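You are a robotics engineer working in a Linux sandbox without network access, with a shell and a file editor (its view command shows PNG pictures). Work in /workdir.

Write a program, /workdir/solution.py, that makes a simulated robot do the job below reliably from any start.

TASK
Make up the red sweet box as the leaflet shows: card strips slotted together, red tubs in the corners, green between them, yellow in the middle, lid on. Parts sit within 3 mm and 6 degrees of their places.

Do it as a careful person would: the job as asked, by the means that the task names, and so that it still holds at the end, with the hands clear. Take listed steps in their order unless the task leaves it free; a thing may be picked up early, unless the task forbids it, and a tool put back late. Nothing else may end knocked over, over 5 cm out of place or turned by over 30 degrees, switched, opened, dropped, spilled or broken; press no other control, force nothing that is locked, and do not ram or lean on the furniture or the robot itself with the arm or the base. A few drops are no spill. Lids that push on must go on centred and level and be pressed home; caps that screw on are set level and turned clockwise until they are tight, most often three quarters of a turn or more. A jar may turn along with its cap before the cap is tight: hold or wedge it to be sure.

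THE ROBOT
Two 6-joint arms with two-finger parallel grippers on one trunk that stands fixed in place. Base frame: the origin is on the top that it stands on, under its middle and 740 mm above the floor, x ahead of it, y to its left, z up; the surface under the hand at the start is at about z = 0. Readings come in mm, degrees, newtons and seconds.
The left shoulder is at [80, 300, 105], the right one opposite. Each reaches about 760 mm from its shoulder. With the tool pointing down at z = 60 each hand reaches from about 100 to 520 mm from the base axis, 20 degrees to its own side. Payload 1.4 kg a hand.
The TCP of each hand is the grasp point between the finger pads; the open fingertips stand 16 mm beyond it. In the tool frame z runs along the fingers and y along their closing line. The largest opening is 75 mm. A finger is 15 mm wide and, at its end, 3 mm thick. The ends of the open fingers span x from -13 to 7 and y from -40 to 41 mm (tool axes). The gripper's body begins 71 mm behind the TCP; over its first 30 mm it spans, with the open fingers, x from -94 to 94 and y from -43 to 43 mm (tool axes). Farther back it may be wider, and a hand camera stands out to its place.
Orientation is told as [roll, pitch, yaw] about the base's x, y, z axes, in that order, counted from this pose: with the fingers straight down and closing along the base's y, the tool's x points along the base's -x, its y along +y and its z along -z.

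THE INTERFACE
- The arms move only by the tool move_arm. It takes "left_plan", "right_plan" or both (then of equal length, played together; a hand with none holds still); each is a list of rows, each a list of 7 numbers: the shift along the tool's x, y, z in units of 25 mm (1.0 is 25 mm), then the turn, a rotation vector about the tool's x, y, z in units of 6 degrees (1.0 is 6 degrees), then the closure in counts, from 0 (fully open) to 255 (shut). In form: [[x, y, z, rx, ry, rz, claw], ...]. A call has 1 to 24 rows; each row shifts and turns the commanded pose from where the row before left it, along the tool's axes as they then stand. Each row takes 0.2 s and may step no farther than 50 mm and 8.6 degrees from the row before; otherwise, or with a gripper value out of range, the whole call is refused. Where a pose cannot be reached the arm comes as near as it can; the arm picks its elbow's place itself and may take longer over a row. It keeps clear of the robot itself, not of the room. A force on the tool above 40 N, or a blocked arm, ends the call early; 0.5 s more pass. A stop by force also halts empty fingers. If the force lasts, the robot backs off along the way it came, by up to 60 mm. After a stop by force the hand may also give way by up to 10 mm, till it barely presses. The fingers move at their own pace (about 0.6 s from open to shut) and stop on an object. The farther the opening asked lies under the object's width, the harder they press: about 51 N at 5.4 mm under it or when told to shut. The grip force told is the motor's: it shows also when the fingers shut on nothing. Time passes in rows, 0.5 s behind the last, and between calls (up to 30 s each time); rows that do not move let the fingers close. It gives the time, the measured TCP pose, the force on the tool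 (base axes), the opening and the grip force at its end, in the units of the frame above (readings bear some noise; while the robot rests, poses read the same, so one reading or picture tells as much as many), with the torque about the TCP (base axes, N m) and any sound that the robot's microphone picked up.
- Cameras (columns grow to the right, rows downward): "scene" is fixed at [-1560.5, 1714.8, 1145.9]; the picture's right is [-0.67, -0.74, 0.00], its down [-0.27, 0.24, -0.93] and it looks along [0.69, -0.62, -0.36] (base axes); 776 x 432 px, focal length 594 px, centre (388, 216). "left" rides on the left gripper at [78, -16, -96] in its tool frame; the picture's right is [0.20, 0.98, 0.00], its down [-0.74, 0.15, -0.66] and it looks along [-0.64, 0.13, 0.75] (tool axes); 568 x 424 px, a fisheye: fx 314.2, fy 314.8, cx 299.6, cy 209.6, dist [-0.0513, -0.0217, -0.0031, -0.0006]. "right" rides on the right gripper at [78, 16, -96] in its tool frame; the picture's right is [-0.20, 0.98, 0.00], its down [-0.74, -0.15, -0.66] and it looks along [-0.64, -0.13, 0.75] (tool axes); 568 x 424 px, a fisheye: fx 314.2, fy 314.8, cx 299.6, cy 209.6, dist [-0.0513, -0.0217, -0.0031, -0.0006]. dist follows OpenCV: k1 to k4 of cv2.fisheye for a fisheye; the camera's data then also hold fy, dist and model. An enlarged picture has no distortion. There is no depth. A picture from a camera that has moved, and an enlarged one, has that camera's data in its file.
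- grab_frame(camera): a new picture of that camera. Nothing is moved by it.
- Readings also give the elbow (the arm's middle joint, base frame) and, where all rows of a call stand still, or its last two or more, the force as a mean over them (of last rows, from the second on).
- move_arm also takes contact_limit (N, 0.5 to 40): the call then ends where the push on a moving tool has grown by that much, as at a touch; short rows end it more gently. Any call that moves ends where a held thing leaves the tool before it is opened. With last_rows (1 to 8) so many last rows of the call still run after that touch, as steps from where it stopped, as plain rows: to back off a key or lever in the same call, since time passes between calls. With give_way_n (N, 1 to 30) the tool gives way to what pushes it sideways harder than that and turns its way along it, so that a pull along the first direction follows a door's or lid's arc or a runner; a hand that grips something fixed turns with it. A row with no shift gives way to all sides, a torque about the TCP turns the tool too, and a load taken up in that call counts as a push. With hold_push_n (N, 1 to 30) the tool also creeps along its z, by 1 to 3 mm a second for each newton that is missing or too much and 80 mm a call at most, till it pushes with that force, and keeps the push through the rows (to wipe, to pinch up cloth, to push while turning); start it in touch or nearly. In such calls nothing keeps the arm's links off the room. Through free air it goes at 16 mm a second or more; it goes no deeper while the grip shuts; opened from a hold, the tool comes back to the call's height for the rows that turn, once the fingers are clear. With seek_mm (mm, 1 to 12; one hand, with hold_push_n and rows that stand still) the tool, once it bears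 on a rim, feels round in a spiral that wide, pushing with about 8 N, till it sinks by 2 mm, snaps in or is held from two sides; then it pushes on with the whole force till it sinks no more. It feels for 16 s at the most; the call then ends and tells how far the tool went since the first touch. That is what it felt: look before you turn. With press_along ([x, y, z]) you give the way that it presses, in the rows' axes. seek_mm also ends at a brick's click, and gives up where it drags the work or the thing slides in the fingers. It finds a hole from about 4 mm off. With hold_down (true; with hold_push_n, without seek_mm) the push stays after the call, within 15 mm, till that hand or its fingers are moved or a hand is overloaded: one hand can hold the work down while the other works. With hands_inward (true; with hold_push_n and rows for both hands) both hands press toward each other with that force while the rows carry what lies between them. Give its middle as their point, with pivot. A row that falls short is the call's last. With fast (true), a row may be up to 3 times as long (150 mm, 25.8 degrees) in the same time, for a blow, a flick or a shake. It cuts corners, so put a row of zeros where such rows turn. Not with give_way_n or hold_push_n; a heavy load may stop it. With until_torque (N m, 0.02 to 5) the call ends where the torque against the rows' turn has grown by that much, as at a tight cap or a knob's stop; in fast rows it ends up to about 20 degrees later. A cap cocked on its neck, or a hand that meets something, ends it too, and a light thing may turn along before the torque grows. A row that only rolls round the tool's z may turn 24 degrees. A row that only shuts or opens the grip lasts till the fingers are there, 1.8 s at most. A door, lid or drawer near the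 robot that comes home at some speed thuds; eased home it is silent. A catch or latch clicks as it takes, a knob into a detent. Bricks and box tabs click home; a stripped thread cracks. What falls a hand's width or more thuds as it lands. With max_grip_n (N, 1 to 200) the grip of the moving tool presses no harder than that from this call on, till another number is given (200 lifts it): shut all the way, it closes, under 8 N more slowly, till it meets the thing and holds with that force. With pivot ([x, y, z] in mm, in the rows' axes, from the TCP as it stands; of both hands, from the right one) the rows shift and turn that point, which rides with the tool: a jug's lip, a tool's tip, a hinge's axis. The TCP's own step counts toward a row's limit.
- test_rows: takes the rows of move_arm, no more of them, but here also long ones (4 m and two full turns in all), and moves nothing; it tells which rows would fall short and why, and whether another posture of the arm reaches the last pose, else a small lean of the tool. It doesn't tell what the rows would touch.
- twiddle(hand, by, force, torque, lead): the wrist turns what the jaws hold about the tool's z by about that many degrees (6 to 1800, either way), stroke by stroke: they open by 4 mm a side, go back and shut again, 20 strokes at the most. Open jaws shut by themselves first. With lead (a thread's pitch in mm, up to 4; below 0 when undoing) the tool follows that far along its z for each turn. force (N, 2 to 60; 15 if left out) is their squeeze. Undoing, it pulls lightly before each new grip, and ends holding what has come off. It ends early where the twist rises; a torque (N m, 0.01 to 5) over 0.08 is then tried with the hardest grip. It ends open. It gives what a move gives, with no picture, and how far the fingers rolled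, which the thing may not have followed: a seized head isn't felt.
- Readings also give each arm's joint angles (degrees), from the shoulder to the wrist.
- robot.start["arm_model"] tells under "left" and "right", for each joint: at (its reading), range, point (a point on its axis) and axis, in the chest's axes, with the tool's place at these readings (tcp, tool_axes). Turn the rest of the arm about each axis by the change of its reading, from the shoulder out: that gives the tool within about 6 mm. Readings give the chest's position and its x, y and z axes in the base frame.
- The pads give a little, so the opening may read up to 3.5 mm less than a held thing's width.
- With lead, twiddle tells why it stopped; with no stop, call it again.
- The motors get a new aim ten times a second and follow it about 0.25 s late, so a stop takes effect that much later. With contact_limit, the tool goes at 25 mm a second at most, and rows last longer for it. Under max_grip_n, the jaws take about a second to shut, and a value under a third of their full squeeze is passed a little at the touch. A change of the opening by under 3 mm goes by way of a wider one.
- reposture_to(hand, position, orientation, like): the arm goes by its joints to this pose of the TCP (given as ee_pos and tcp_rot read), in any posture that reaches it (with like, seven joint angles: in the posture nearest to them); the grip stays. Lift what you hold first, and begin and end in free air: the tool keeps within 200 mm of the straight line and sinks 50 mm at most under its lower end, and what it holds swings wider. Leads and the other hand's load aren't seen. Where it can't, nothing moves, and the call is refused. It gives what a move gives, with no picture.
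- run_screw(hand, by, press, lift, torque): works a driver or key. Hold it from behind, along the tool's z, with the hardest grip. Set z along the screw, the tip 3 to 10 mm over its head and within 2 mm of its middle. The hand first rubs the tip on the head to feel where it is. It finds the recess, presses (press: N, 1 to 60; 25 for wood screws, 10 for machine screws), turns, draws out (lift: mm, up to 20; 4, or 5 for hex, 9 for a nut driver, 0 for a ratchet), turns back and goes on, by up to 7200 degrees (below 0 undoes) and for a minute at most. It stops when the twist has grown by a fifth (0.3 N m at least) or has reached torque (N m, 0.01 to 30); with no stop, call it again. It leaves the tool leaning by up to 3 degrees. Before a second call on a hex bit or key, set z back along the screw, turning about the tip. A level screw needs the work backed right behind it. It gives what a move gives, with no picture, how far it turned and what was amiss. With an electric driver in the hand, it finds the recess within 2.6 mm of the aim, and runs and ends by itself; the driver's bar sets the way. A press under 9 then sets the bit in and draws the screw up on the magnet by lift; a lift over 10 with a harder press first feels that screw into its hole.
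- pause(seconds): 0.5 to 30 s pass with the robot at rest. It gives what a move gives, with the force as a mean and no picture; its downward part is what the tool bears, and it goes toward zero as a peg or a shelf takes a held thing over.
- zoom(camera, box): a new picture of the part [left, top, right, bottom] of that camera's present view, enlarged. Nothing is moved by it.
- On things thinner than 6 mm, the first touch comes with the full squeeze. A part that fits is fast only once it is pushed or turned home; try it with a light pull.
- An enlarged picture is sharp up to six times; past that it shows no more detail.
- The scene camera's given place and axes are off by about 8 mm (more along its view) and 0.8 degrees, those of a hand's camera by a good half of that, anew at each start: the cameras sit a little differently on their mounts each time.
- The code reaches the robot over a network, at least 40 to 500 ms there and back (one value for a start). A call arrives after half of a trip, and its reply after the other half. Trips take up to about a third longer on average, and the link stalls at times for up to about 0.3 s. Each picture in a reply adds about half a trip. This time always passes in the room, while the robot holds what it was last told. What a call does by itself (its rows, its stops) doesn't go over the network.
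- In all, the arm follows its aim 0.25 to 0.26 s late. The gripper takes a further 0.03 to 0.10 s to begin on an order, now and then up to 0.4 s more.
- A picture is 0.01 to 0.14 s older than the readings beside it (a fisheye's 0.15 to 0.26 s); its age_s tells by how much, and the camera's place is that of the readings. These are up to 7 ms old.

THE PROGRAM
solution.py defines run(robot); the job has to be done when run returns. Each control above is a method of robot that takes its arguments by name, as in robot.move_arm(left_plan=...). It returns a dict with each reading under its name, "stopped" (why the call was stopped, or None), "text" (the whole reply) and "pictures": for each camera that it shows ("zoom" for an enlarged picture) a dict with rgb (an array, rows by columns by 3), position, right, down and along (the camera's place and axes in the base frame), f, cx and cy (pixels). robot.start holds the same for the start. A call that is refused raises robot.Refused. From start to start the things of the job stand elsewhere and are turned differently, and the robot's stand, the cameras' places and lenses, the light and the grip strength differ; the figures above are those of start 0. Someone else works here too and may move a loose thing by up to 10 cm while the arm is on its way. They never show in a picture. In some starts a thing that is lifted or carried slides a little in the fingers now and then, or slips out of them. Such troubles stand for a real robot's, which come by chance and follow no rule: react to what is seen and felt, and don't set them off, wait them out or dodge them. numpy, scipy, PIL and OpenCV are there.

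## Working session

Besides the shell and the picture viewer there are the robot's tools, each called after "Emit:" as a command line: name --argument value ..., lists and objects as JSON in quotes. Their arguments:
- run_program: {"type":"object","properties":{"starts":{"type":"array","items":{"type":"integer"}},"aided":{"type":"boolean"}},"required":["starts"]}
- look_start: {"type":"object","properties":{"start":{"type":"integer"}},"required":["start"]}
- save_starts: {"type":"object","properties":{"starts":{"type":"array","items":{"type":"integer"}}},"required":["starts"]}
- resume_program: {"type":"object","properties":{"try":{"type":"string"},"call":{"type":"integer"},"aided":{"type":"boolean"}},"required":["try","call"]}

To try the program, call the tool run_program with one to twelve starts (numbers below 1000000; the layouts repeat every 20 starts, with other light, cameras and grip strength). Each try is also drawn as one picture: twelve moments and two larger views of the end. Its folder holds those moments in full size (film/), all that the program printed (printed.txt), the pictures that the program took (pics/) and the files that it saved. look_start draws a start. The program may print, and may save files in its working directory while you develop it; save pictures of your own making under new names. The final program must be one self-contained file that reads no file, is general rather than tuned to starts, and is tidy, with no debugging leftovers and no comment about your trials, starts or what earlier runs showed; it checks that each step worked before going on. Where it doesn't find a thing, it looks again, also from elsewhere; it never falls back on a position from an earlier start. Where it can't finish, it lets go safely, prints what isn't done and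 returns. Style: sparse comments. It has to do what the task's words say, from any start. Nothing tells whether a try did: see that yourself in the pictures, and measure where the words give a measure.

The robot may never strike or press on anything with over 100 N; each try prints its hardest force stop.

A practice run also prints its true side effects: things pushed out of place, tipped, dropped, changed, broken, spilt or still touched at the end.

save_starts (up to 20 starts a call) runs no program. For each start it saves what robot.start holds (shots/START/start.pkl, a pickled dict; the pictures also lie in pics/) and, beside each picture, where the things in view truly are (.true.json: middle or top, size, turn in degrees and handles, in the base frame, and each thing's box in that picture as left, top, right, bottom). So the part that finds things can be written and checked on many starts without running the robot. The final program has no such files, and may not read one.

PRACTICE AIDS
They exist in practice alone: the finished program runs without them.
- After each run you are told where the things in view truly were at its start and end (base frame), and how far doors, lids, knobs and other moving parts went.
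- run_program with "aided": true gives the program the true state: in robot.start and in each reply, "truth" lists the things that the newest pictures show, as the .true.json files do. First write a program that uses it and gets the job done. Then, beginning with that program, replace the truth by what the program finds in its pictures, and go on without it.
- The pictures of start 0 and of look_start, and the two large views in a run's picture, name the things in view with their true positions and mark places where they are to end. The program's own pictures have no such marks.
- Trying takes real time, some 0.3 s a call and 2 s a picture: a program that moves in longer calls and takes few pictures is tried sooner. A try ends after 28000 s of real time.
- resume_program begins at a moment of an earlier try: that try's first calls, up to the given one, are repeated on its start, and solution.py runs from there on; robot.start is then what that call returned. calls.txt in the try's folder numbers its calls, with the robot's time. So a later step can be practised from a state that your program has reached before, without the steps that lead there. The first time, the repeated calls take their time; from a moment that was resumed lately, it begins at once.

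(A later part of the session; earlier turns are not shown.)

Emit:
run_program --starts '[4,13]' --aided true

```text
start 4: the program ran to its end; ended at 293 s after 178 calls; force stops 0; side effects: none; picture: runs/023_start4/film.png
truly, at the start (base frame, mm): red sweet box middle [347.0, 2.0, 20.0], turned -94.0 degrees; slotted card strip middle [370.0, -150.0, 25.0], turned 0.0 degrees; slotted card strip middle [370.0, -180.0, 25.0], turned 0.0 degrees; slotted card strip middle [370.0, -210.0, 25.0], turned 0.0 degrees; slotted card strip middle [370.0, -240.0, 25.0], turned 0.0 degrees; pistachio tub middle [291.0, 364.0, 35.0], turned -115.0 degrees; red date tub middle [291.0, 280.0, 35.0], turned -68.0 degrees; red date tub middle [291.0, 196.0, 35.0], turned -71.0 degrees; kumquat tub middle [375.0, 364.0, 35.0], turned -74.0 degrees; pistachio tub middle [375.0, 280.0, 35.0], turned -77.0 degrees; red date tub middle [375.0, 196.0, 35.0], turned -80.0 degrees; pistachio tub middle [463.0, 379.0, 35.0], turned 30.0 degrees; pistachio tub middle [459.0, 280.0, 35.0], turned -86.0 degrees; red date tub middle [459.0, 196.0, 35.0], turned -89.0 degrees; sweet box lid middle [378.0, -410.0, 36.0], turned -108.0 degrees; white tub tray middle [375.0, 280.0, 7.0], turned -90.0 degrees
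truly, at the end (base frame, mm): 
[178 p53 ] END <run_path>.Trouble: the strip is not where it was

start 13: the program ran to its end; ended at 495 s after 307 calls; force stops 0; side effects: none; picture: runs/023_start13/film.png
truly, at the start (base frame, mm): red sweet box middle [253.0, -154.0, 20.0], turned -88.0 degrees; slotted card strip middle [282.0, -301.0, 25.0], turned -2.0 degrees; slotted card strip middle [281.0, -331.0, 25.0], turned -2.0 degrees; slotted card strip middle [280.0, -361.0, 25.0], turned -2.0 degrees; slotted card strip middle [279.0, -391.0, 25.0], turned -2.0 degrees; pistachio tub middle [191.0, 214.0, 35.0], turned -115.0 degrees; red date tub middle [191.0, 130.0, 35.0], turned -68.0 degrees; red date tub middle [191.0, 46.0, 35.0], turned -71.0 degrees; kumquat tub middle [275.0, 214.0, 35.0], turned -74.0 degrees; pistachio tub middle [275.0, 130.0, 35.0], turned -77.0 degrees; red date tub middle [275.0, 46.0, 35.0], turned -80.0 degrees; pistachio tub middle [359.0, 214.0, 35.0], turned -83.0 degrees; pistachio tub middle [359.0, 130.0, 35.0], turned -86.0 degrees; red date tub middle [359.0, 46.0, 35.0], turned -89.0 degrees; sweet box lid middle [296.0, -585.0, 36.0], turned -95.0 degrees; strip rack middle [281.0, -346.0, 10.0], turned -92.0 degrees
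truly, at the end (base frame, mm): red sweet box middle [253.0, -154.0, 20.0], turned -88.0 degrees; slotted card strip middle [252.0, -123.0, 23.0], turned 2.0 degrees; slotted card strip middle [254.0, -186.0, 23.0], turned 2.0 degrees; slotted card strip middle [285.0, -152.0, 23.0], turned 92.0 degrees; slotted card strip middle [222.0, -155.0, 23.0], turned 92.0 degrees; pistachio tub middle [191.0, 214.0, 35.0], turned -115.0 degrees; red date tub middle [191.0, 130.0, 35.0], turned -68.0 degrees; red date tub middle [191.0, 46.0, 35.0], turned -71.0 degrees; kumquat tub middle [275.0, 214.0, 35.0], turned -74.0 degrees; pistachio tub middle [275.0, 130.0, 35.0], turned -77.0 degrees; red date tub middle [275.0, 46.0, 35.0], turned -80.0 degrees; pistachio tub middle [359.0, 214.0, 35.0], turned -83.0 degrees; pistachio tub middle [359.0, 130.0, 35.0], turned -86.0 degrees; red date tub middle [359.0, 46.0, 35.0], turned -89.0 degrees; sweet box lid middle [296.0, -585.0, 36.0], turned -95.0 degrees; strip rack middle [281.0, -346.0, 10.0], turned -92.0 degrees
```

```bash
cd /workdir; for r in runs/023*; do echo == $r; grep "TROUBLE\|FOUND\|GRASPS\|CHECK\|STOP\|END\|TAKE" $r/trace.txt | grep -v EMUL | cut -c1-150; done
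```

```text
== runs/023_start13
[ 51 p16 ] TAKE strip right at [ 285.9 -299.6   42. ] tool [-1.2 -0.   0. ]
[ 61 p19 ] TROUBLE the strip has slipped from the fingers
[ 74 p23 ] FOUND strip [ 283.2 -299.4   24.7] tilt 2 truth [([282.0, -302.0, 25.0], -2.0, 0)]
[ 74 p23 ] GRASPS StrayStrip 59 16.3
[ 74 p23 ] TAKE strip right at [ 283.2 -298.4   43. ] tool [-0.  20.1 -2.9]
[102 p29 ] CHECK strip 1.00/56 [-0.  -0.   0.4 -0.  -0.   0. ]
[102 p29 ] TAKE strip right at [ 283.6 -327.7   42. ] tool [-1.1 -0.   0. ]
[113 p32 ] TROUBLE the strip has slipped from the fingers
[126 p36 ] FOUND strip [ 283.2 -329.4   25.2] tilt 2 truth [([282.0, -331.0, 25.0], -2.0, 0)]
[126 p36 ] GRASPS StrayStrip 54 16.5
[126 p36 ] TAKE strip right at [ 283.4 -328.5   42.2] tool [-1.3 19.8 -0.1]
[155 p43 ] CHECK strip 0.99/79 [-0.2 -0.  -0.1  0.  -0.2  0. ]
[155 p43 ] TAKE strip right at [ 281.8 -388.1   42. ] tool [-1.3 -0.   0. ]
[167 p46 ] TROUBLE the strip has slipped from the fingers
[207 p58 ] FOUND strip [ 287.5 -293.    25.4] tilt 64 truth [([288.0, -295.0, 25.0], 24.0, 122)]
[207 p58 ] GRASPS StrayStrip 31 15.8
[207 p58 ] TAKE strip right at [ 283.9 -278.4   34.1] tool [27.4 15.6 -8.7]
[247 p66 ] CHECK strip 1.00/91 [ 0.1 -0.  -0.1 -0.  -0.3  0. ]
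[247 p66 ] TAKE strip right at [ 282.7 -358.3   42. ] tool [-1.4 -0.   0. ]
[258 p69 ] TROUBLE the strip has slipped from the fingers
[271 p73 ] FOUND strip [ 296.3 -315.6   39.3] tilt 1 truth [([296.0, -318.0, 37.0], 20.0, 180)]
[271 p73 ] GRASPS StrayStrip 56 16.5
[271 p73 ] TAKE strip right at [ 297.  -315.5   54.6] tool [20.1 19.9  0. ]
[305 p81 ] CHECK strip 0.98/62 [-0.   0.   0.6  0.  -0.1  0. ]
== runs/023_start4
[ 67 p21 ] TAKE strip right at [ 374.7 -150.6   42. ] tool [ 0.1 10.   0. ]
[ 77 p24 ] TROUBLE the strip has slipped from the fingers
[ 90 p28 ] FOUND strip [ 371.6 -151.5   25. ] tilt 2 truth [([370.0, -150.0, 25.0], 0.0, 0)]
[ 90 p28 ] GRASPS StrayStrip 62 16.1
[ 90 p28 ] TAKE strip right at [ 373.9 -151.8   43. ] tool [-2.  20.   5.3]
[ 98 p30 ] TROUBLE the strip is not where it was
[111 p34 ] FOUND strip [ 372.7 -151.6   24.1] tilt 179 truth [([370.0, -150.0, 25.0], 0.0, 0)]
[111 p34 ] GRASPS StrayStrip 70 15.9
[111 p34 ] TAKE strip right at [ 377.2 -152.5   42.6] tool [-1.4  9.8  6.8]
[115 p35 ] TROUBLE the strip is not where it was
[128 p39 ] FOUND strip [ 371.5 -152.    25.7] tilt 178 truth [([370.0, -150.0, 25.0], 0.0, 0)]
[128 p39 ] GRASPS StrayStrip 79 16.0
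[128 p39 ] TAKE strip right at [ 366.8 -151.7   45.1] tool [-2.2 21.4  6. ]
[136 p41 ] TROUBLE the strip is not where it was
[149 p45 ] FOUND strip [ 373.6 -153.2   26.5] tilt 1 truth [([370.0, -150.0, 25.0], 0.0, 0), ([370.0, -180.0, 25.0], 0.0, 0)]
[149 p45 ] GRASPS StrayStrip 72 16.0
[149 p45 ] TAKE strip right at [ 373.2 -152.8   42.5] tool [ 0.7 -9.8  6. ]
[157 p47 ] TROUBLE the strip is not where it was
[170 p51 ] FOUND strip [ 373.6 -151.1   23.8] tilt 2 truth [([370.0, -150.0, 25.0], 0.0, 0)]
[170 p51 ] GRASPS StrayStrip 81 16.0
[170 p51 ] TAKE strip right at [ 366.2 -151.1   45.8] tool [-2.4 21.   6.7]
[178 p53 ] TROUBLE the strip is not where it was
    say('TAKE', load.name, arm.hand, 'at', place[:3, 3], 'tool', tool_angles(place @ grasp)); return old(self, arm, load, grasp, place, *a, **k)
[178 p53 ] END <run_path>.Trouble: the strip is not where it was
```

```bash
cd /workdir && cat mode.json && wc -l src/*.py && cat build.sh
```

```text
{"strip":1,"rest":true,"script":"x_strips.py","seed":2,"rows":[8,22],"quiet":1}
   119 src/10_head.py
   154 src/20_models.py
   277 src/30_vision.py
   122 src/35_fallen.py
    53 src/40_kinematics.py
   209 src/50_arm.py
   180 src/60_things.py
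   350 src/70_job.py
   190 src/75_rescue.py
   309 src/80_steps.py
   182 src/95_debug.py
    48 src/base0.py
  2193 total
#!/bin/bash
# ./build.sh [final]
cd /workdir
python3 - "$1" <<'PY'
import glob,sys
parts=[open(f).read().strip('\n') for f in sorted(glob.glob('src/[1-8][05]_*.py'))]
s='\n\n\n'.join(parts)+'\n'
if sys.argv[1]!='final': s+=open('src/95_debug.py').read()
open('solution.py','w').write(s)
compile(s,'solution.py','exec')
print(len(s.splitlines()),'lines')
PY
```

```bash
cd /workdir && cat src/70_job.py src/75_rescue.py
```

```text
# ---------------------------------------------------------------- seeing and handling

# Places to look from, about an arm's base: radius, azimuth and the hand's turn, inward.
LOOKOUTS = ((200, 10, 0), (260, 60, -25), (230, -45, 15), (370, 25, 0), (370, -25, 0),
            (380, 60, 0), (240, -30, 80), (240, 45, -80), (330, -65, 0))
LOOK_HEIGHT = 120.0
HAND_OUTLINE = np.vstack([block([8], (-40, 40), [16]), block([100], (-35, 35), [-80]), block((20, -94), (-94, 94), [-71])])
WIGGLE = ((0, 0), (3, 0), (-3, 0), (0, 3), (0, -3))


class Bench:
    """What the robot knows of the table, and the moves that all steps share."""

    def __init__(self, robot):
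        self.robot, self.estimate = robot, Filter()
        self.arms = self.left, self.right = [Arm(robot, hand, self.estimate) for hand in ("left", "right")]
        self.box, self.rack = Box(self.estimate), Rack(self.estimate)
        self.tubs, self.lid, self.active = [], flat(330, -500), self.left
        self.stands, self.hint = [], np.array([250, 250])
        self.looks = {colour: Looks(tub_patches()) for colour in RINGS} | {"strip": Looks(strip_patches())}

    # ---- moving

    def other(self, arm):
        return self.left if arm is self.right else self.right

    def park(self, arm):
        if not (arm.parked or arm.load):
            arm.travel(tool((200, 470 * arm.side, 125), 50 * arm.side), 125, self.overhang)
            arm.parked = True

    def change_to(self, arm):
        """An arm that has rested first takes its bearings on the box."""
        if arm.parked:
            self.find(arm, self.box)

    def nearest_first(self, spot):
        return sorted(self.arms, key=lambda arm: np.linalg.norm(arm.base[:2] - spot[:2]))

    def overhang(self, arm, T):
        """How far the hand or its load at T reaches behind the box, where the leaflet leans."""
        held = [apply(arm.load.T, hull) for hull in arm.load.hulls] if arm.load else []
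        x, y, z = apply(T, np.vstack([HAND_OUTLINE, *held])).T
        box_x, box_y = self.box.spot()
        aside = np.maximum(np.abs(y - box_y + 75) - 305, 0)
        return max(np.max(x - max(box_x + 140, 400) - 0.45 * z - 1.5 * aside), 0)

    def safe_height(self, arm, T):
        if arm.load is None:
            return 105
        return arm.load.clearance + T[2, 3] - apply(T @ arm.load.T, arm.load.points)[:, 2].min()

    def go(self, arm, T):
        """Travel to T above everything on the table, with the other arm out of the way."""
        self.park(self.other(arm))
        self.active = arm
        arm.travel(T, self.safe_height(arm, T), self.overhang)

    def overlook(self, arm, spot, turn=0.0, lean=0.0):
        """Go where the hand's camera has a good view of a spot on the table."""
        way = np.asarray(spot[:2]) - arm.base[:2]
        yaw = np.arctan2(way[1], way[0]) / DEG + turn
        way = way - 35 * flat(0, 0, yaw)[:2, 0]
        way = unit(way) * np.clip(np.linalg.norm(way), 175, 410)
        if arm.load:
            lean = tool_angles(inv(arm.load.T))[1]
        T = tool((*(arm.base[:2] + way), LOOK_HEIGHT), yaw, lean)
        T[2, 3] = max(self.safe_height(arm, T), LOOK_HEIGHT)
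        self.go(arm, shift(x=-self.overhang(arm, T)) @ T)

    def lookouts(self, arm, spot, spot_first=False):
        """Visit the arm's lookouts, the nearest to a spot first."""
        stops = [(arm.base[:2] + (radius + 35) * flat(0, 0, -arm.side * azimuth)[:2, 0], -arm.side * turn)
                 for radius, azimuth, turn in LOOKOUTS]
        stops.sort(key=lambda stop: np.linalg.norm(stop[0] - spot[:2]))
        for place, turn in [(spot, 0)] * spot_first + stops:
            self.overlook(arm, place, turn)
            yield

    # ---- looking

    def sight(self, arm, thing, view=None):
        """Find a landmark in a picture and learn from it; false if it does not show."""
        view = view or arm.view()
        estimate, world = self.estimate, arm.world()
        held = [apply(arm.mount @ arm.load.T, hull) for hull in arm.load.hulls] if arm.load else []
        clear = view.hand & view.clear_of(held)
        keep = min(arm.fading(arm.q), 0.95)
        estimate.loosen(arm.slack, SLACK * np.sqrt(1 - keep ** 2), keep)
        arm.q_seen = arm.q

        def predict(x):
            return arm.mount @ inv(arm.pose_at(arm.q, x)) @ flat(*x[thing.part])

        def match(T, prior, reach):
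            return Fit(view, thing.layers(view, T, clear), T, prior, reach)

        fit = None
        if thing.known:
            T, doubt = estimate.expect(predict)
            reach = np.clip(3 * np.sqrt(np.trace(doubt[:3, :3])), 6, 14)
            fit = match(T, 4 * doubt + spread(3, 3, 1.5, 0.5, 0.5, 1.5), reach)
        if not (fit and (fit.good(0.65, 45) or fit.good(0.5, 100))):
            if thing is not self.box and self.box.known:
                clear = clear & view.clear_of([apply(world @ self.box.place(), self.box.bulk)])
            yaws = estimate.x[thing.part][2] + np.arange(-thing.symmetry / 2, thing.symmetry / 2, 5)
            guesses = [guess for guide in thing.guides for guess in level_guesses(view, clear, world, *guide, yaws)]
            fits = [match(world @ flat(*guess), spread(12, 12, 15, 3, 3, 5), 14) for guess in guesses]
            fits = [match(fit.T, spread(5, 5, 5, 2, 2, 2), 5) for fit in fits if fit.good(0.5, 30)]
            fit = max(fits, key=Fit.merit, default=None)
            if not (fit and fit.good(0.7, thing.marks)):
                return False
        self.learn(arm, thing, predict, fit)
        return True

    def learn(self, arm, thing, predict, fit):
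        """Put a sighting down to the arm's errors if they can explain it, else to a move of the thing."""
        estimate, before = self.estimate, self.box.place()
        for limit in (30, 20) if thing.known else ():
            if estimate.correct(predict, fit, thing.roughness, limit):
                drift = self.box.place() @ inv(before)
                for tub in self.tubs:
                    tub.top = apply(drift, tub.top)
                return
            estimate.loosen(arm.slack, 3 * SLACK)
            thing.disturb(3, 1)
        place = inv(arm.world()) @ fit.T
        estimate.x[thing.part] = *place[:2, 3], heading(place)
        thing.disturb(100, 30)
        thing.known = True
        estimate.correct(predict, fit, thing.roughness)

    def find(self, arm, thing):
        """Look for a landmark where it was last, then from everywhere else."""
        if not any(self.sight(arm, thing) for _ in self.lookouts(arm, thing.spot(), True)):
            raise Trouble(f"the {thing.name} is not to be seen")

    def notice_lid(self, arm, view):
        """The lid's pose if it is in the picture; it may lie on the table or on the box."""
        world, layers = arm.world(), [(LID, view.hand)]
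        fit = Fit(view, layers, world @ self.lid, spread(6, 6, 6, 2, 2, 3), 14)
        if not fit.good(0.75, 60):
            yaws = heading(self.lid) + np.arange(-45, 45, 5)
            fits = [Fit(view, layers, world @ flat(*guess, z), spread(12, 12, 15, 5, 5, 5), 16) for z in (0, 25, 50)
                    for guess in level_guesses(view, view.hand, world, "red", LID_H + z, lid_pattern, yaws)]
            fit = max(fits, key=Fit.merit, default=None)
            if not (fit and fit.good(0.75, 70)):
                return None
        self.lid = inv(world) @ fit.T
        return self.lid

    def notice_tubs(self, arm, view):
        """Bring the list of loose tubs up to date; gives those in the picture."""
        world, placed = arm.world(), self.placed_tubs()
        found = sorted(find_tubs(view, world), key=lambda find: np.linalg.norm(find[1].T[:3, 3]))
        seen, clear = [], view.hand
        for colour, fit in found:
            tub = Tub(colour, (inv(world) @ fit.T)[:3, 3])
            if all(tub.apart(top) > 20 for top in placed):
                seen.append(tub)
                self.looks[colour].learn(view, fit.T @ shift(z=-TUB_H / 2), clear)
            clear = clear & view.clear_of([tub_hull(fit.T)])
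        self.tubs = [old for old in self.tubs if all(old.apart(tub.top) > 45 for tub in seen)] + seen
        return seen

    def forget_tub(self, tub):
        self.tubs = [other for other in self.tubs if other.apart(tub.top) > 25]

    def placed_tubs(self):
        return [apply(self.box.place(), tub.top) for tub in self.box.tubs.values()]

    def tub_tops(self):
        return self.placed_tubs() + [tub.top for tub in self.tubs]

    # ---- planning

    def comfort(self, arm, T, lift):
        lean = abs(tool_angles(T)[1] - 3)
        return self.reach(arm, T, lift) - lean / 25 - max(lean - 18, 0) / 2

    def reach(self, arm, T, lift):
        """How well an arm works from T up to lift above it; minus infinity if not at all."""
        q = arm.joints(T, 1)
        room = min(arm.chain.room(q), arm.chain.room(arm.joints(shift(z=lift) @ T, 1)))
        body = apply(T, [(85, -16 * arm.side, -90), (-15, 70, -80), (-15, -70, -80), (-90, 0, -80)])
        posts = np.array([self.left.base, self.right.base, (0, 0, 0)])
        space = np.linalg.norm(body[:, None, :2] - posts[:, :2], axis=2).min()
        if room < 1.5 or space < 55:
            return -np.inf
        return min(room, 7) + min(space, 100) / 8 - abs(q[5]) / 60

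    def crowding(self, T, opening):
        """A penalty for open fingers at T coming near the tubs around them."""
        tops = [top for top in self.tub_tops() if 25 < np.linalg.norm(top[:2] - T[:2, 3]) < 120]
        low, high = np.array(FINGER[:2])
        cuts = [low + s * (high - low) for s in np.linspace(0, 1, 10)]
        corners = apply(T, [(x, side * (opening / 2 + y), z) for z, near, far, inner, outer in cuts
                            for x, y in ((near, outer), (far, inner + 1.5)) for side in (-1, 1)])
        space = min((np.linalg.norm(corner[:2] - top[:2]) - TUB_R for top in tops for corner in corners
                     if corner[2] < top[2] + 2), default=99)
        return np.inf if space < 0.5 else max(8 - space, 0)

    def options(self, load, places, opening=None):
        """For each arm and grasp, the best of these equal poses of the load, as (score, index)."""
        result = {}
        for k, grasp in enumerate(load.grasps):
            poses = [place @ grasp for place in places]
            penalties = [self.crowding(T, opening) if opening else 0 for T in poses]
            for arm in self.arms:
                result[arm, k] = max((self.comfort(arm, T, min(load.lift, 50)) - penalty, index)
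                                     for index, (T, penalty) in enumerate(zip(poses, penalties)))
        return result

    def best_way(self, source, target):
        """The best way to carry between two sets of options."""
        return max((Way(score + target[arm, k][0] - arm.parked, arm, k, index)
                    for (arm, k), (score, index) in source.items()), key=lambda way: way.score)

    # ---- taking and putting

    def take(self, arm, load, grasp, place, locate):
        """Grip the load at place; locate(view) gives its pose afresh, or None."""
        def look():
            now = locate(arm.view())
            if now is None or np.abs(gap(place, now)).max() > 25:
                raise Trouble(f"the {load.name} is not where it was")
            return now @ grasp

        self.go(arm, backed(place @ grasp, load.depth + 28))
        arm.grip(load.opening)
        goal = look()
        arm.settle(backed(goal, load.depth + 7), within=1.5)
        try:
            arm.line(goal, 5)
            for _ in range(3):
                goal = look()
                if arm.off(goal, FINGERTIPS) < 1.5:
                    break
                if arm.off(goal, FINGERTIPS) > 6:
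                    raise Trouble(f"the {load.name} is not between the fingers")
                arm.settle(goal)
            if load.sink:
                arm.line(backed(goal, -load.sink), 3, free=False)
                arm.relax()
            before = arm.where()
            arm.grip(0, load.force)
            if not load.widths[0] <= arm.opening <= load.widths[1]:
                arm.grip(load.opening)
                raise Trouble(f"the fingers missed the {load.name}")
        except Trouble:
            arm.line(backed(arm.where(), load.depth + 28))
            raise
        load.T = inv(before) @ goal @ inv(grasp)
        load.T[1, 3] -= apply(load.T, grasp[:3, 3])[1]
        arm.load, load.origin = load, goal @ inv(grasp)
        load.gripped(arm)

    def align(self, arm, thing, seat, height, enough):
        """Bring the load over its seat in a landmark, by sight; gives the tool's goal or None."""
        load = arm.load
        for _ in range(5):
            view = arm.view()
            load.refit(arm, view)
            if not self.sight(arm, thing, view):
                return None
            goal, points = thing.place() @ seat @ inv(load.T), apply(load.T, load.points)
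            goal[2, 3] += max(load.tips_above + 16 - goal[2, 3], 0)
            off, aside = arm.off(shift(z=height) @ goal, points), (goal - arm.where())[:2, 3]
            if np.linalg.norm(aside) > (25 if height >= 40 else 7):
                return None
            if np.linalg.norm(aside) > 5:
                arm.line(shift(*aside) @ arm.where())
            if arm.settle(shift(z=height) @ goal, points, 0.8) and off < enough:
                return goal
        return None

    def lower(self, arm, goal, stages):
        """Go down by stages, with a wiggle where the load catches; false if it stays caught."""
        for height in stages:
            for x, y in WIGGLE:
                arm.line(shift(z=height) @ goal @ shift(x, y), 3, free=height > 5 and not (x or y))
                if arm.where()[2, 3] - goal[2, 3] < max(height, 0) + 3.5:
                    break
            else:
                return False
        return True

    def seat(self, arm, thing, seat):
        """From above, bring the load into its seat; false if it does not get there."""
        for height, enough, stages in arm.load.legs:
            goal = self.align(arm, thing, seat, height, enough)
            if goal is None or not self.lower(arm, goal, stages):
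                return False
        for depth in arm.load.presses:
            arm.line(shift(z=-depth) @ goal, 3, free=False)
        if arm.load.presses:
            arm.relax()
        return True

    def put(self, arm, thing, seats):
        """Set the load into one of these equal seats of a landmark and let go; gives that seat."""
        load, tried = arm.load, np.zeros(len(seats))
        for _ in range(5):
            poses = [thing.place() @ seat @ inv(load.T) for seat in seats]
            scores = [self.comfort(arm, T, min(load.lift - 8, 44)) - isinstance(load, TubLoad) * min(self.crowding(T, 62), 20)
                      for T in poses]
            best = np.argmax(scores - 3 * tried)
            if scores[best] == -np.inf:
                break
            tried[best] += 1
            self.go(arm, shift(z=load.lift) @ poses[best])
            if self.seat(arm, thing, seats[best]):
                self.release(arm)
                thing.disturb(1, 0.5)
                return seats[best]
            arm.rise(max(poses[best][2, 3] + load.lift - arm.where()[2, 3], 1), 5)
            thing.disturb(3, 1)
            self.find(arm, thing)
        raise Trouble(f"the {load.name} does not go into its place")

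    def release(self, arm):
        load, arm.load = arm.load, None
        arm.grip(load.release)
        arm.line(backed(arm.where(), load.depth + 16), 6)

    def set_down(self, arm, goal):
        load = arm.load
        self.go(arm, shift(z=load.lift) @ goal)
        arm.settle(shift(z=16) @ goal, apply(load.T, load.points), 0.6)
        self.lower(arm, goal, range(12, -5, -4))
        arm.relax()
        self.release(arm)

    def free_hands(self):
        """Put loads back where they were taken, or else on whatever lies below."""
        for arm in self.arms:
            with suppress(Trouble):
                if arm.load and arm.load.origin is not None:
                    self.set_down(arm, arm.load.origin @ inv(arm.load.T))
            with suppress(Trouble):
                while arm.load:
                    height = arm.where()[2, 3]
                    arm.rise(-8, 3)
                    if arm.where()[2, 3] > height - 3:
                        self.release(arm)
            if arm.opening < 15 and not arm.load:
                arm.grip(75)


Way = namedtuple("Way", "score arm grasp index")
# ---------------------------------------------------------------- picking up what has fallen

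class Rescue(Bench):
    def obstacles(self):
        """What stands on the table, as upright prisms: place, half sizes, rounding and height."""
        box, rack = self.box.place(), self.rack.place()
        return ([(box, (104, 104), 0, FLOOR), (rack, (100, 62), 0, 8),
                 (self.lid, (104, 104), 0, LID_H), (self.lid, (0, 0), 18, KNOB_TOP)]
                + [(box @ flat(0, 0, 90 * side) @ shift(98.5), (5.5, 104), 0, RIM) for side in range(4)]
                + [(box @ seat, (92, 1.5), 0, RIM) for _, seat in self.box.strips]
                + [(rack @ shift(x), (8, 59), 0, 20) for x in (-66, 66)]
                + [(rack @ shift(y=seat), (92, 1.5), 0, RACK_TOP) for seat in self.rack.strips]
                + [(shift(*top), (0, 0), TUB_R, top[2]) for top in self.tub_tops()]
                + [(shift(*top), (0, 0), 62, TRAY_H) for top in self.stands])

    def space(self, points):
        """How far each set of points keeps from the table and what is on it."""
        least = points[..., 2]
        for place, half, rounding, top in self.obstacles():
            out = np.abs((points - place[:3, 3]) @ place[:3, :2]) - half
            aside = np.linalg.norm(np.maximum(out, 0), axis=-1) + np.minimum(out.max(-1), 0) - rounding
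            above = points[..., 2] - top
            least = np.minimum(least, np.where(np.minimum(aside, above) > 0, np.hypot(aside, above), np.maximum(aside, above)))
        return least.min(-1)

    def glance(self, arm, kind, view=None):
        """A sight for Looks, without the known things that a fallen part could be taken for."""
        view, world = view or arm.view(), arm.world()
        box, rack = world @ self.box.place(), world @ self.rack.place()
        known = [tub_hull(world @ shift(*top)) for top in self.tub_tops()] + slabs(world @ self.lid, 104, 104, (0, LID_H))
        regions = []
        if kind == "strip":
            strips = [box @ seat for _, seat in self.box.strips] + [rack @ shift(y=seat, z=RACK_TOP) for seat in self.rack.strips]
            known += [hull for T in strips for hull in slabs(T, 92, 2, (0, -STRIP_H))]
            known += [hull for side in range(4) for hull in slabs(box @ flat(0, 0, 90 * side) @ shift(94), 6, 100, (SHOULDER, RIM))]
        else:
            regions = [1 - view.clear_of(slabs(box, half, half, zs)) for half, zs in ((106, (0, SHOULDER)), (94, (24, RIM)))]
        return view, world, self.looks[kind].evidence(view, view.hand & view.clear_of(known), regions)

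    def seek(self, kind):
        """A fallen part's middle, and the pictures from three sides that confirm it."""
        def locate(sights, spot, radius):
            return self.looks[kind].locate(sights, np.r_[spot[:2] - radius, lowest], np.r_[spot[:2] + radius, 80])

        lowest = 0 if kind == "strip" else 24
        for arm in self.nearest_first(self.hint):
            self.change_to(arm)
            for _ in self.lookouts(arm, self.hint, True):
                middle, score = locate([self.glance(arm, kind)], arm.where()[:3, 3], 130)
                if score > 0.7:
                    sights = []
                    for turn in (0, 60, -60):
                        self.overlook(arm, middle[:3, 3], turn)
                        sights.append(self.glance(arm, kind))
                    middle, score = locate(sights, middle[:3, 3], 60)
                    if score > 0.7:
                        self.hint = middle[:3, 3]
                        return middle, sights
        raise Trouble(f"the missing {kind if kind == 'strip' else kind + ' tub'} is not to be seen")

    def free_grasps(self, load, place, most_roll):
        """The ways to grip a load among the other things, as (score, arm, grasp)."""
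        poses = place @ np.array(load.grasps)
        usable = np.flatnonzero((poses[:, 2, 2] < -0.6) & (np.abs(poses[:, 2, 1]) < np.sin(most_roll * DEG)))
        points = hand_points(load.opening)
        spaces = self.space(points @ poses[usable, :3, :3].transpose(0, 2, 1) + poses[usable, None, :3, 3])
        ways = [(min(2 * space, space + 3, 9) + min(self.reach(arm, poses[k], 45), 15) / 2 - self.overhang(arm, poses[k]) / 10
                 - 5 * abs(poses[k, 2, 1]), arm, load.grasps[k])
                for k, space in zip(usable, spaces) if space > -1 for arm in self.arms]
        return sorted((way for way in ways if way[0] > -np.inf), key=lambda way: -way[0])

    # ---- tubs

    def right_tub(self, colour):
        """Find a tub that has fallen over and stand it up; false if others are in the way."""
        def worth(way):
            score, _, grasp = way
            lean = np.arctan2(-grasp[2, 0], -grasp[2, 2]) / DEG if abs(grasp[2, 1]) < 0.5 else 90
            return score - min(max(lean - 35, -20 - lean, 0) / 6, 9)

        def locate(view):
            now, score = self.looks[colour].locate([self.glance(arm, colour, view)], middle[:3, 3] - 12, middle[:3, 3] + 12)
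            return place if score > 0.4 else None

        self.tubs = [tub for tub in self.tubs if tub.colour]
        middle, _ = self.seek(colour)
        load, place = FallenTub(colour), middle @ shift(z=TUB_H / 2)
        ways = self.free_grasps(load, place, 28)
        if not ways:
            self.tubs.append(Tub(None, middle[:3, 3] + (0, 0, TUB_R + 5)))
            return False
        _, arm, grasp = max(ways, key=worth)
        self.change_to(arm)
        self.take(arm, load, grasp, place, locate)
        arm.rise(load.lift, 5)
        self.set_down(arm, self.stand(arm))
        self.hint = arm.where()[:3, 3]
        return True

    def stand(self, arm):
        """Where to let go of a tub so that it stands, or else lies with its cap toward the arm."""
        load, hand = arm.load, hand_points(arm.load.release)
        spots = block(range(130, 420, 20), range(-440, 441, 20), [0])
        spots = spots[self.space(spots[:, None] + np.vstack([circle(48, 16, 3), circle(20, 4, 3)])) > 2]
        spots = np.vstack([spots, self.rack.place()[:3, 3] + (0, 0, 8)])
        spots = spots[np.abs(np.linalg.norm(spots[:, :2] - arm.base[:2], axis=1) - 300) < 110]
        spots = spots[np.argsort(-self.space(spots[:, None] + (0, 0, 45)), kind="stable")[:30]]
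        goals = []
        for T in (tool((0, 0, 0), yaw, lean) for yaw in range(0, 360, 30) for lean in range(-35, 50, 5)):
            tub = T @ load.T
            foot = np.r_[apply(tub, (0, 0, -TUB_H / 2))[:2], apply(tub, load.points)[:, 2].min() - 2]
            for spot in spots:
                lying = 10 + abs(tilt(tub) - 90) / 10 + 3 * tub[:2, 2] @ unit(spot[:2] - arm.base[:2])
                goals.append(((tilt(tub) / 5 if tilt(tub) < 30 else lying) + 3 * T[2, 2], shift(*spot - foot) @ T))
        for _, goal in sorted(goals, key=lambda goal: goal[0]):
            if self.reach(arm, goal, 45) > 11 and self.space(apply(goal, hand)) > 5 and not self.overhang(arm, goal):
                return goal
        raise Trouble("there is no room to stand the tub up")

    # ---- strips

    def find_strip(self, model):
        """The stray strip's pose; it has more likely kept its top edge up."""
        middle, sights = self.seek("strip")
        guesses = [middle @ nudge([x, 0, 0, flip, 0, 0]) @ shift(z=STRIP_H / 2) for x in (-18, -6, 6, 18) for flip in (0, 180)]
        traces = [trace_strip(model, sights, guess, spread(5, 3, 3, 5, 1.5, 1.5)) for guess in guesses]
        merit, place = max(traces, key=lambda trace: trace[0] and trace[0] * (4 + trace[1][2, 2]))
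        if not merit:
            raise Trouble("the missing strip is not to be seen")
        return place

    def retake_strip(self, slots_up, seats):
        """Get the stray strip between the fingers, by the middle of its top edge; gives the arm."""
        def take(arm, load, grasp, place):
            # A hand that pinches it sees it edge-on, which tells only its sideways place.
            prior = spread(3, 1, 3, 2, 1.5, 1) if load is lying else spread(0.2, 4, 0.2, 0.3, 0.2, 2)
            self.take(arm, load, grasp, place, lambda view: trace_strip(model, [(view, arm.world())], place, prior)[1])

        def seatable(arm, grasp):
            held = inv(squared(inv(grasp)))
            return abs(grasp[0, 3]) < 1 and max(self.comfort(arm, self.box.place() @ seat @ held, 40) for seat in seats) > 6

        load, lying, model = StrayStrip(slots_up), FlatStrip(), Solid(strip_pieces(slots_up), spacing=2.0)
        place = self.find_strip(model)
        pinches = self.free_grasps(load, place, 45) if tilt(place) < 70 else []
        pinches.sort(key=lambda way: way[0] + 5 * seatable(*way[1:]) - 8 * abs(way[2][2, 1]))
        if pinches:
            _, arm, grasp = pinches[-1]
            self.change_to(arm)
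            take(arm, load, grasp, place)
            arm.rise(load.lift, 5)
            if seatable(arm, grasp):
                return arm
            empty = max(set(RACK_SEATS) - set(self.rack.strips), key=abs)
            goals = [self.rack.place() @ shift(y=empty, z=RACK_TOP) @ turn @ inv(load.T) for turn in END_FOR_END]
            self.set_down(arm, max(goals, key=lambda goal: self.comfort(arm, goal, 40)))
            raise Trouble("the strip needs a better grip")
        # It lies flat: one hand lifts it by its edges and passes it to the other.
        for _, giver, hold in self.free_grasps(lying, place, 45):
            taker = self.other(giver)
            grasps = [grasp for grasp in load.grasps if abs(grasp[2, 1]) < 0.1 and seatable(taker, grasp)]
            meeting, grasp = self.meeting(giver, hold, taker, grasps)
            if meeting is not None:
                self.change_to(giver)
                take(giver, lying, hold, place)
                giver.rise(lying.lift, 5)
                self.go(giver, meeting @ inv(lying.T))
                meeting = giver.where() @ lying.T
                self.go(taker, backed(meeting @ grasp, 90))
                take(taker, load, grasp, meeting)
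                load.origin = None
                self.release(giver)
                giver.line(shift(y=80 * giver.side) @ giver.where())
                return taker
        raise Trouble("the fallen strip cannot be gripped")

    def meeting(self, giver, hold, taker, grasps):
        """Where one hand best holds out a strip for the other, and the other's grasp."""
        held, best = apply(hold, hand_points(FlatStrip.release)), (-np.inf, (None, None))
        for grasp in grasps:
            apart = distance.cdist(held, apply(grasp, hand_points(StrayStrip.opening))).min()
            for x in (220, 300) if apart > 15 else ():
                for yaw in range(0, 360, 30):
                    for roll in (-55, -45, -35, 35, 45, 55):
                        place = flat(x, 0, yaw, 135) @ nudge([0, 0, 0, roll, 0, 0])
                        if (place @ hold)[1, 2] * giver.side < -0.35:
                            score = min(self.reach(giver, place @ hold, 20), self.reach(taker, place @ grasp, 40))
                            best = max(best, (score + min(apart, 40) / 10 - abs(abs(roll) - 45) / 20, (place, grasp)),
                                       key=lambda option: option[0])
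        return best[1]
```

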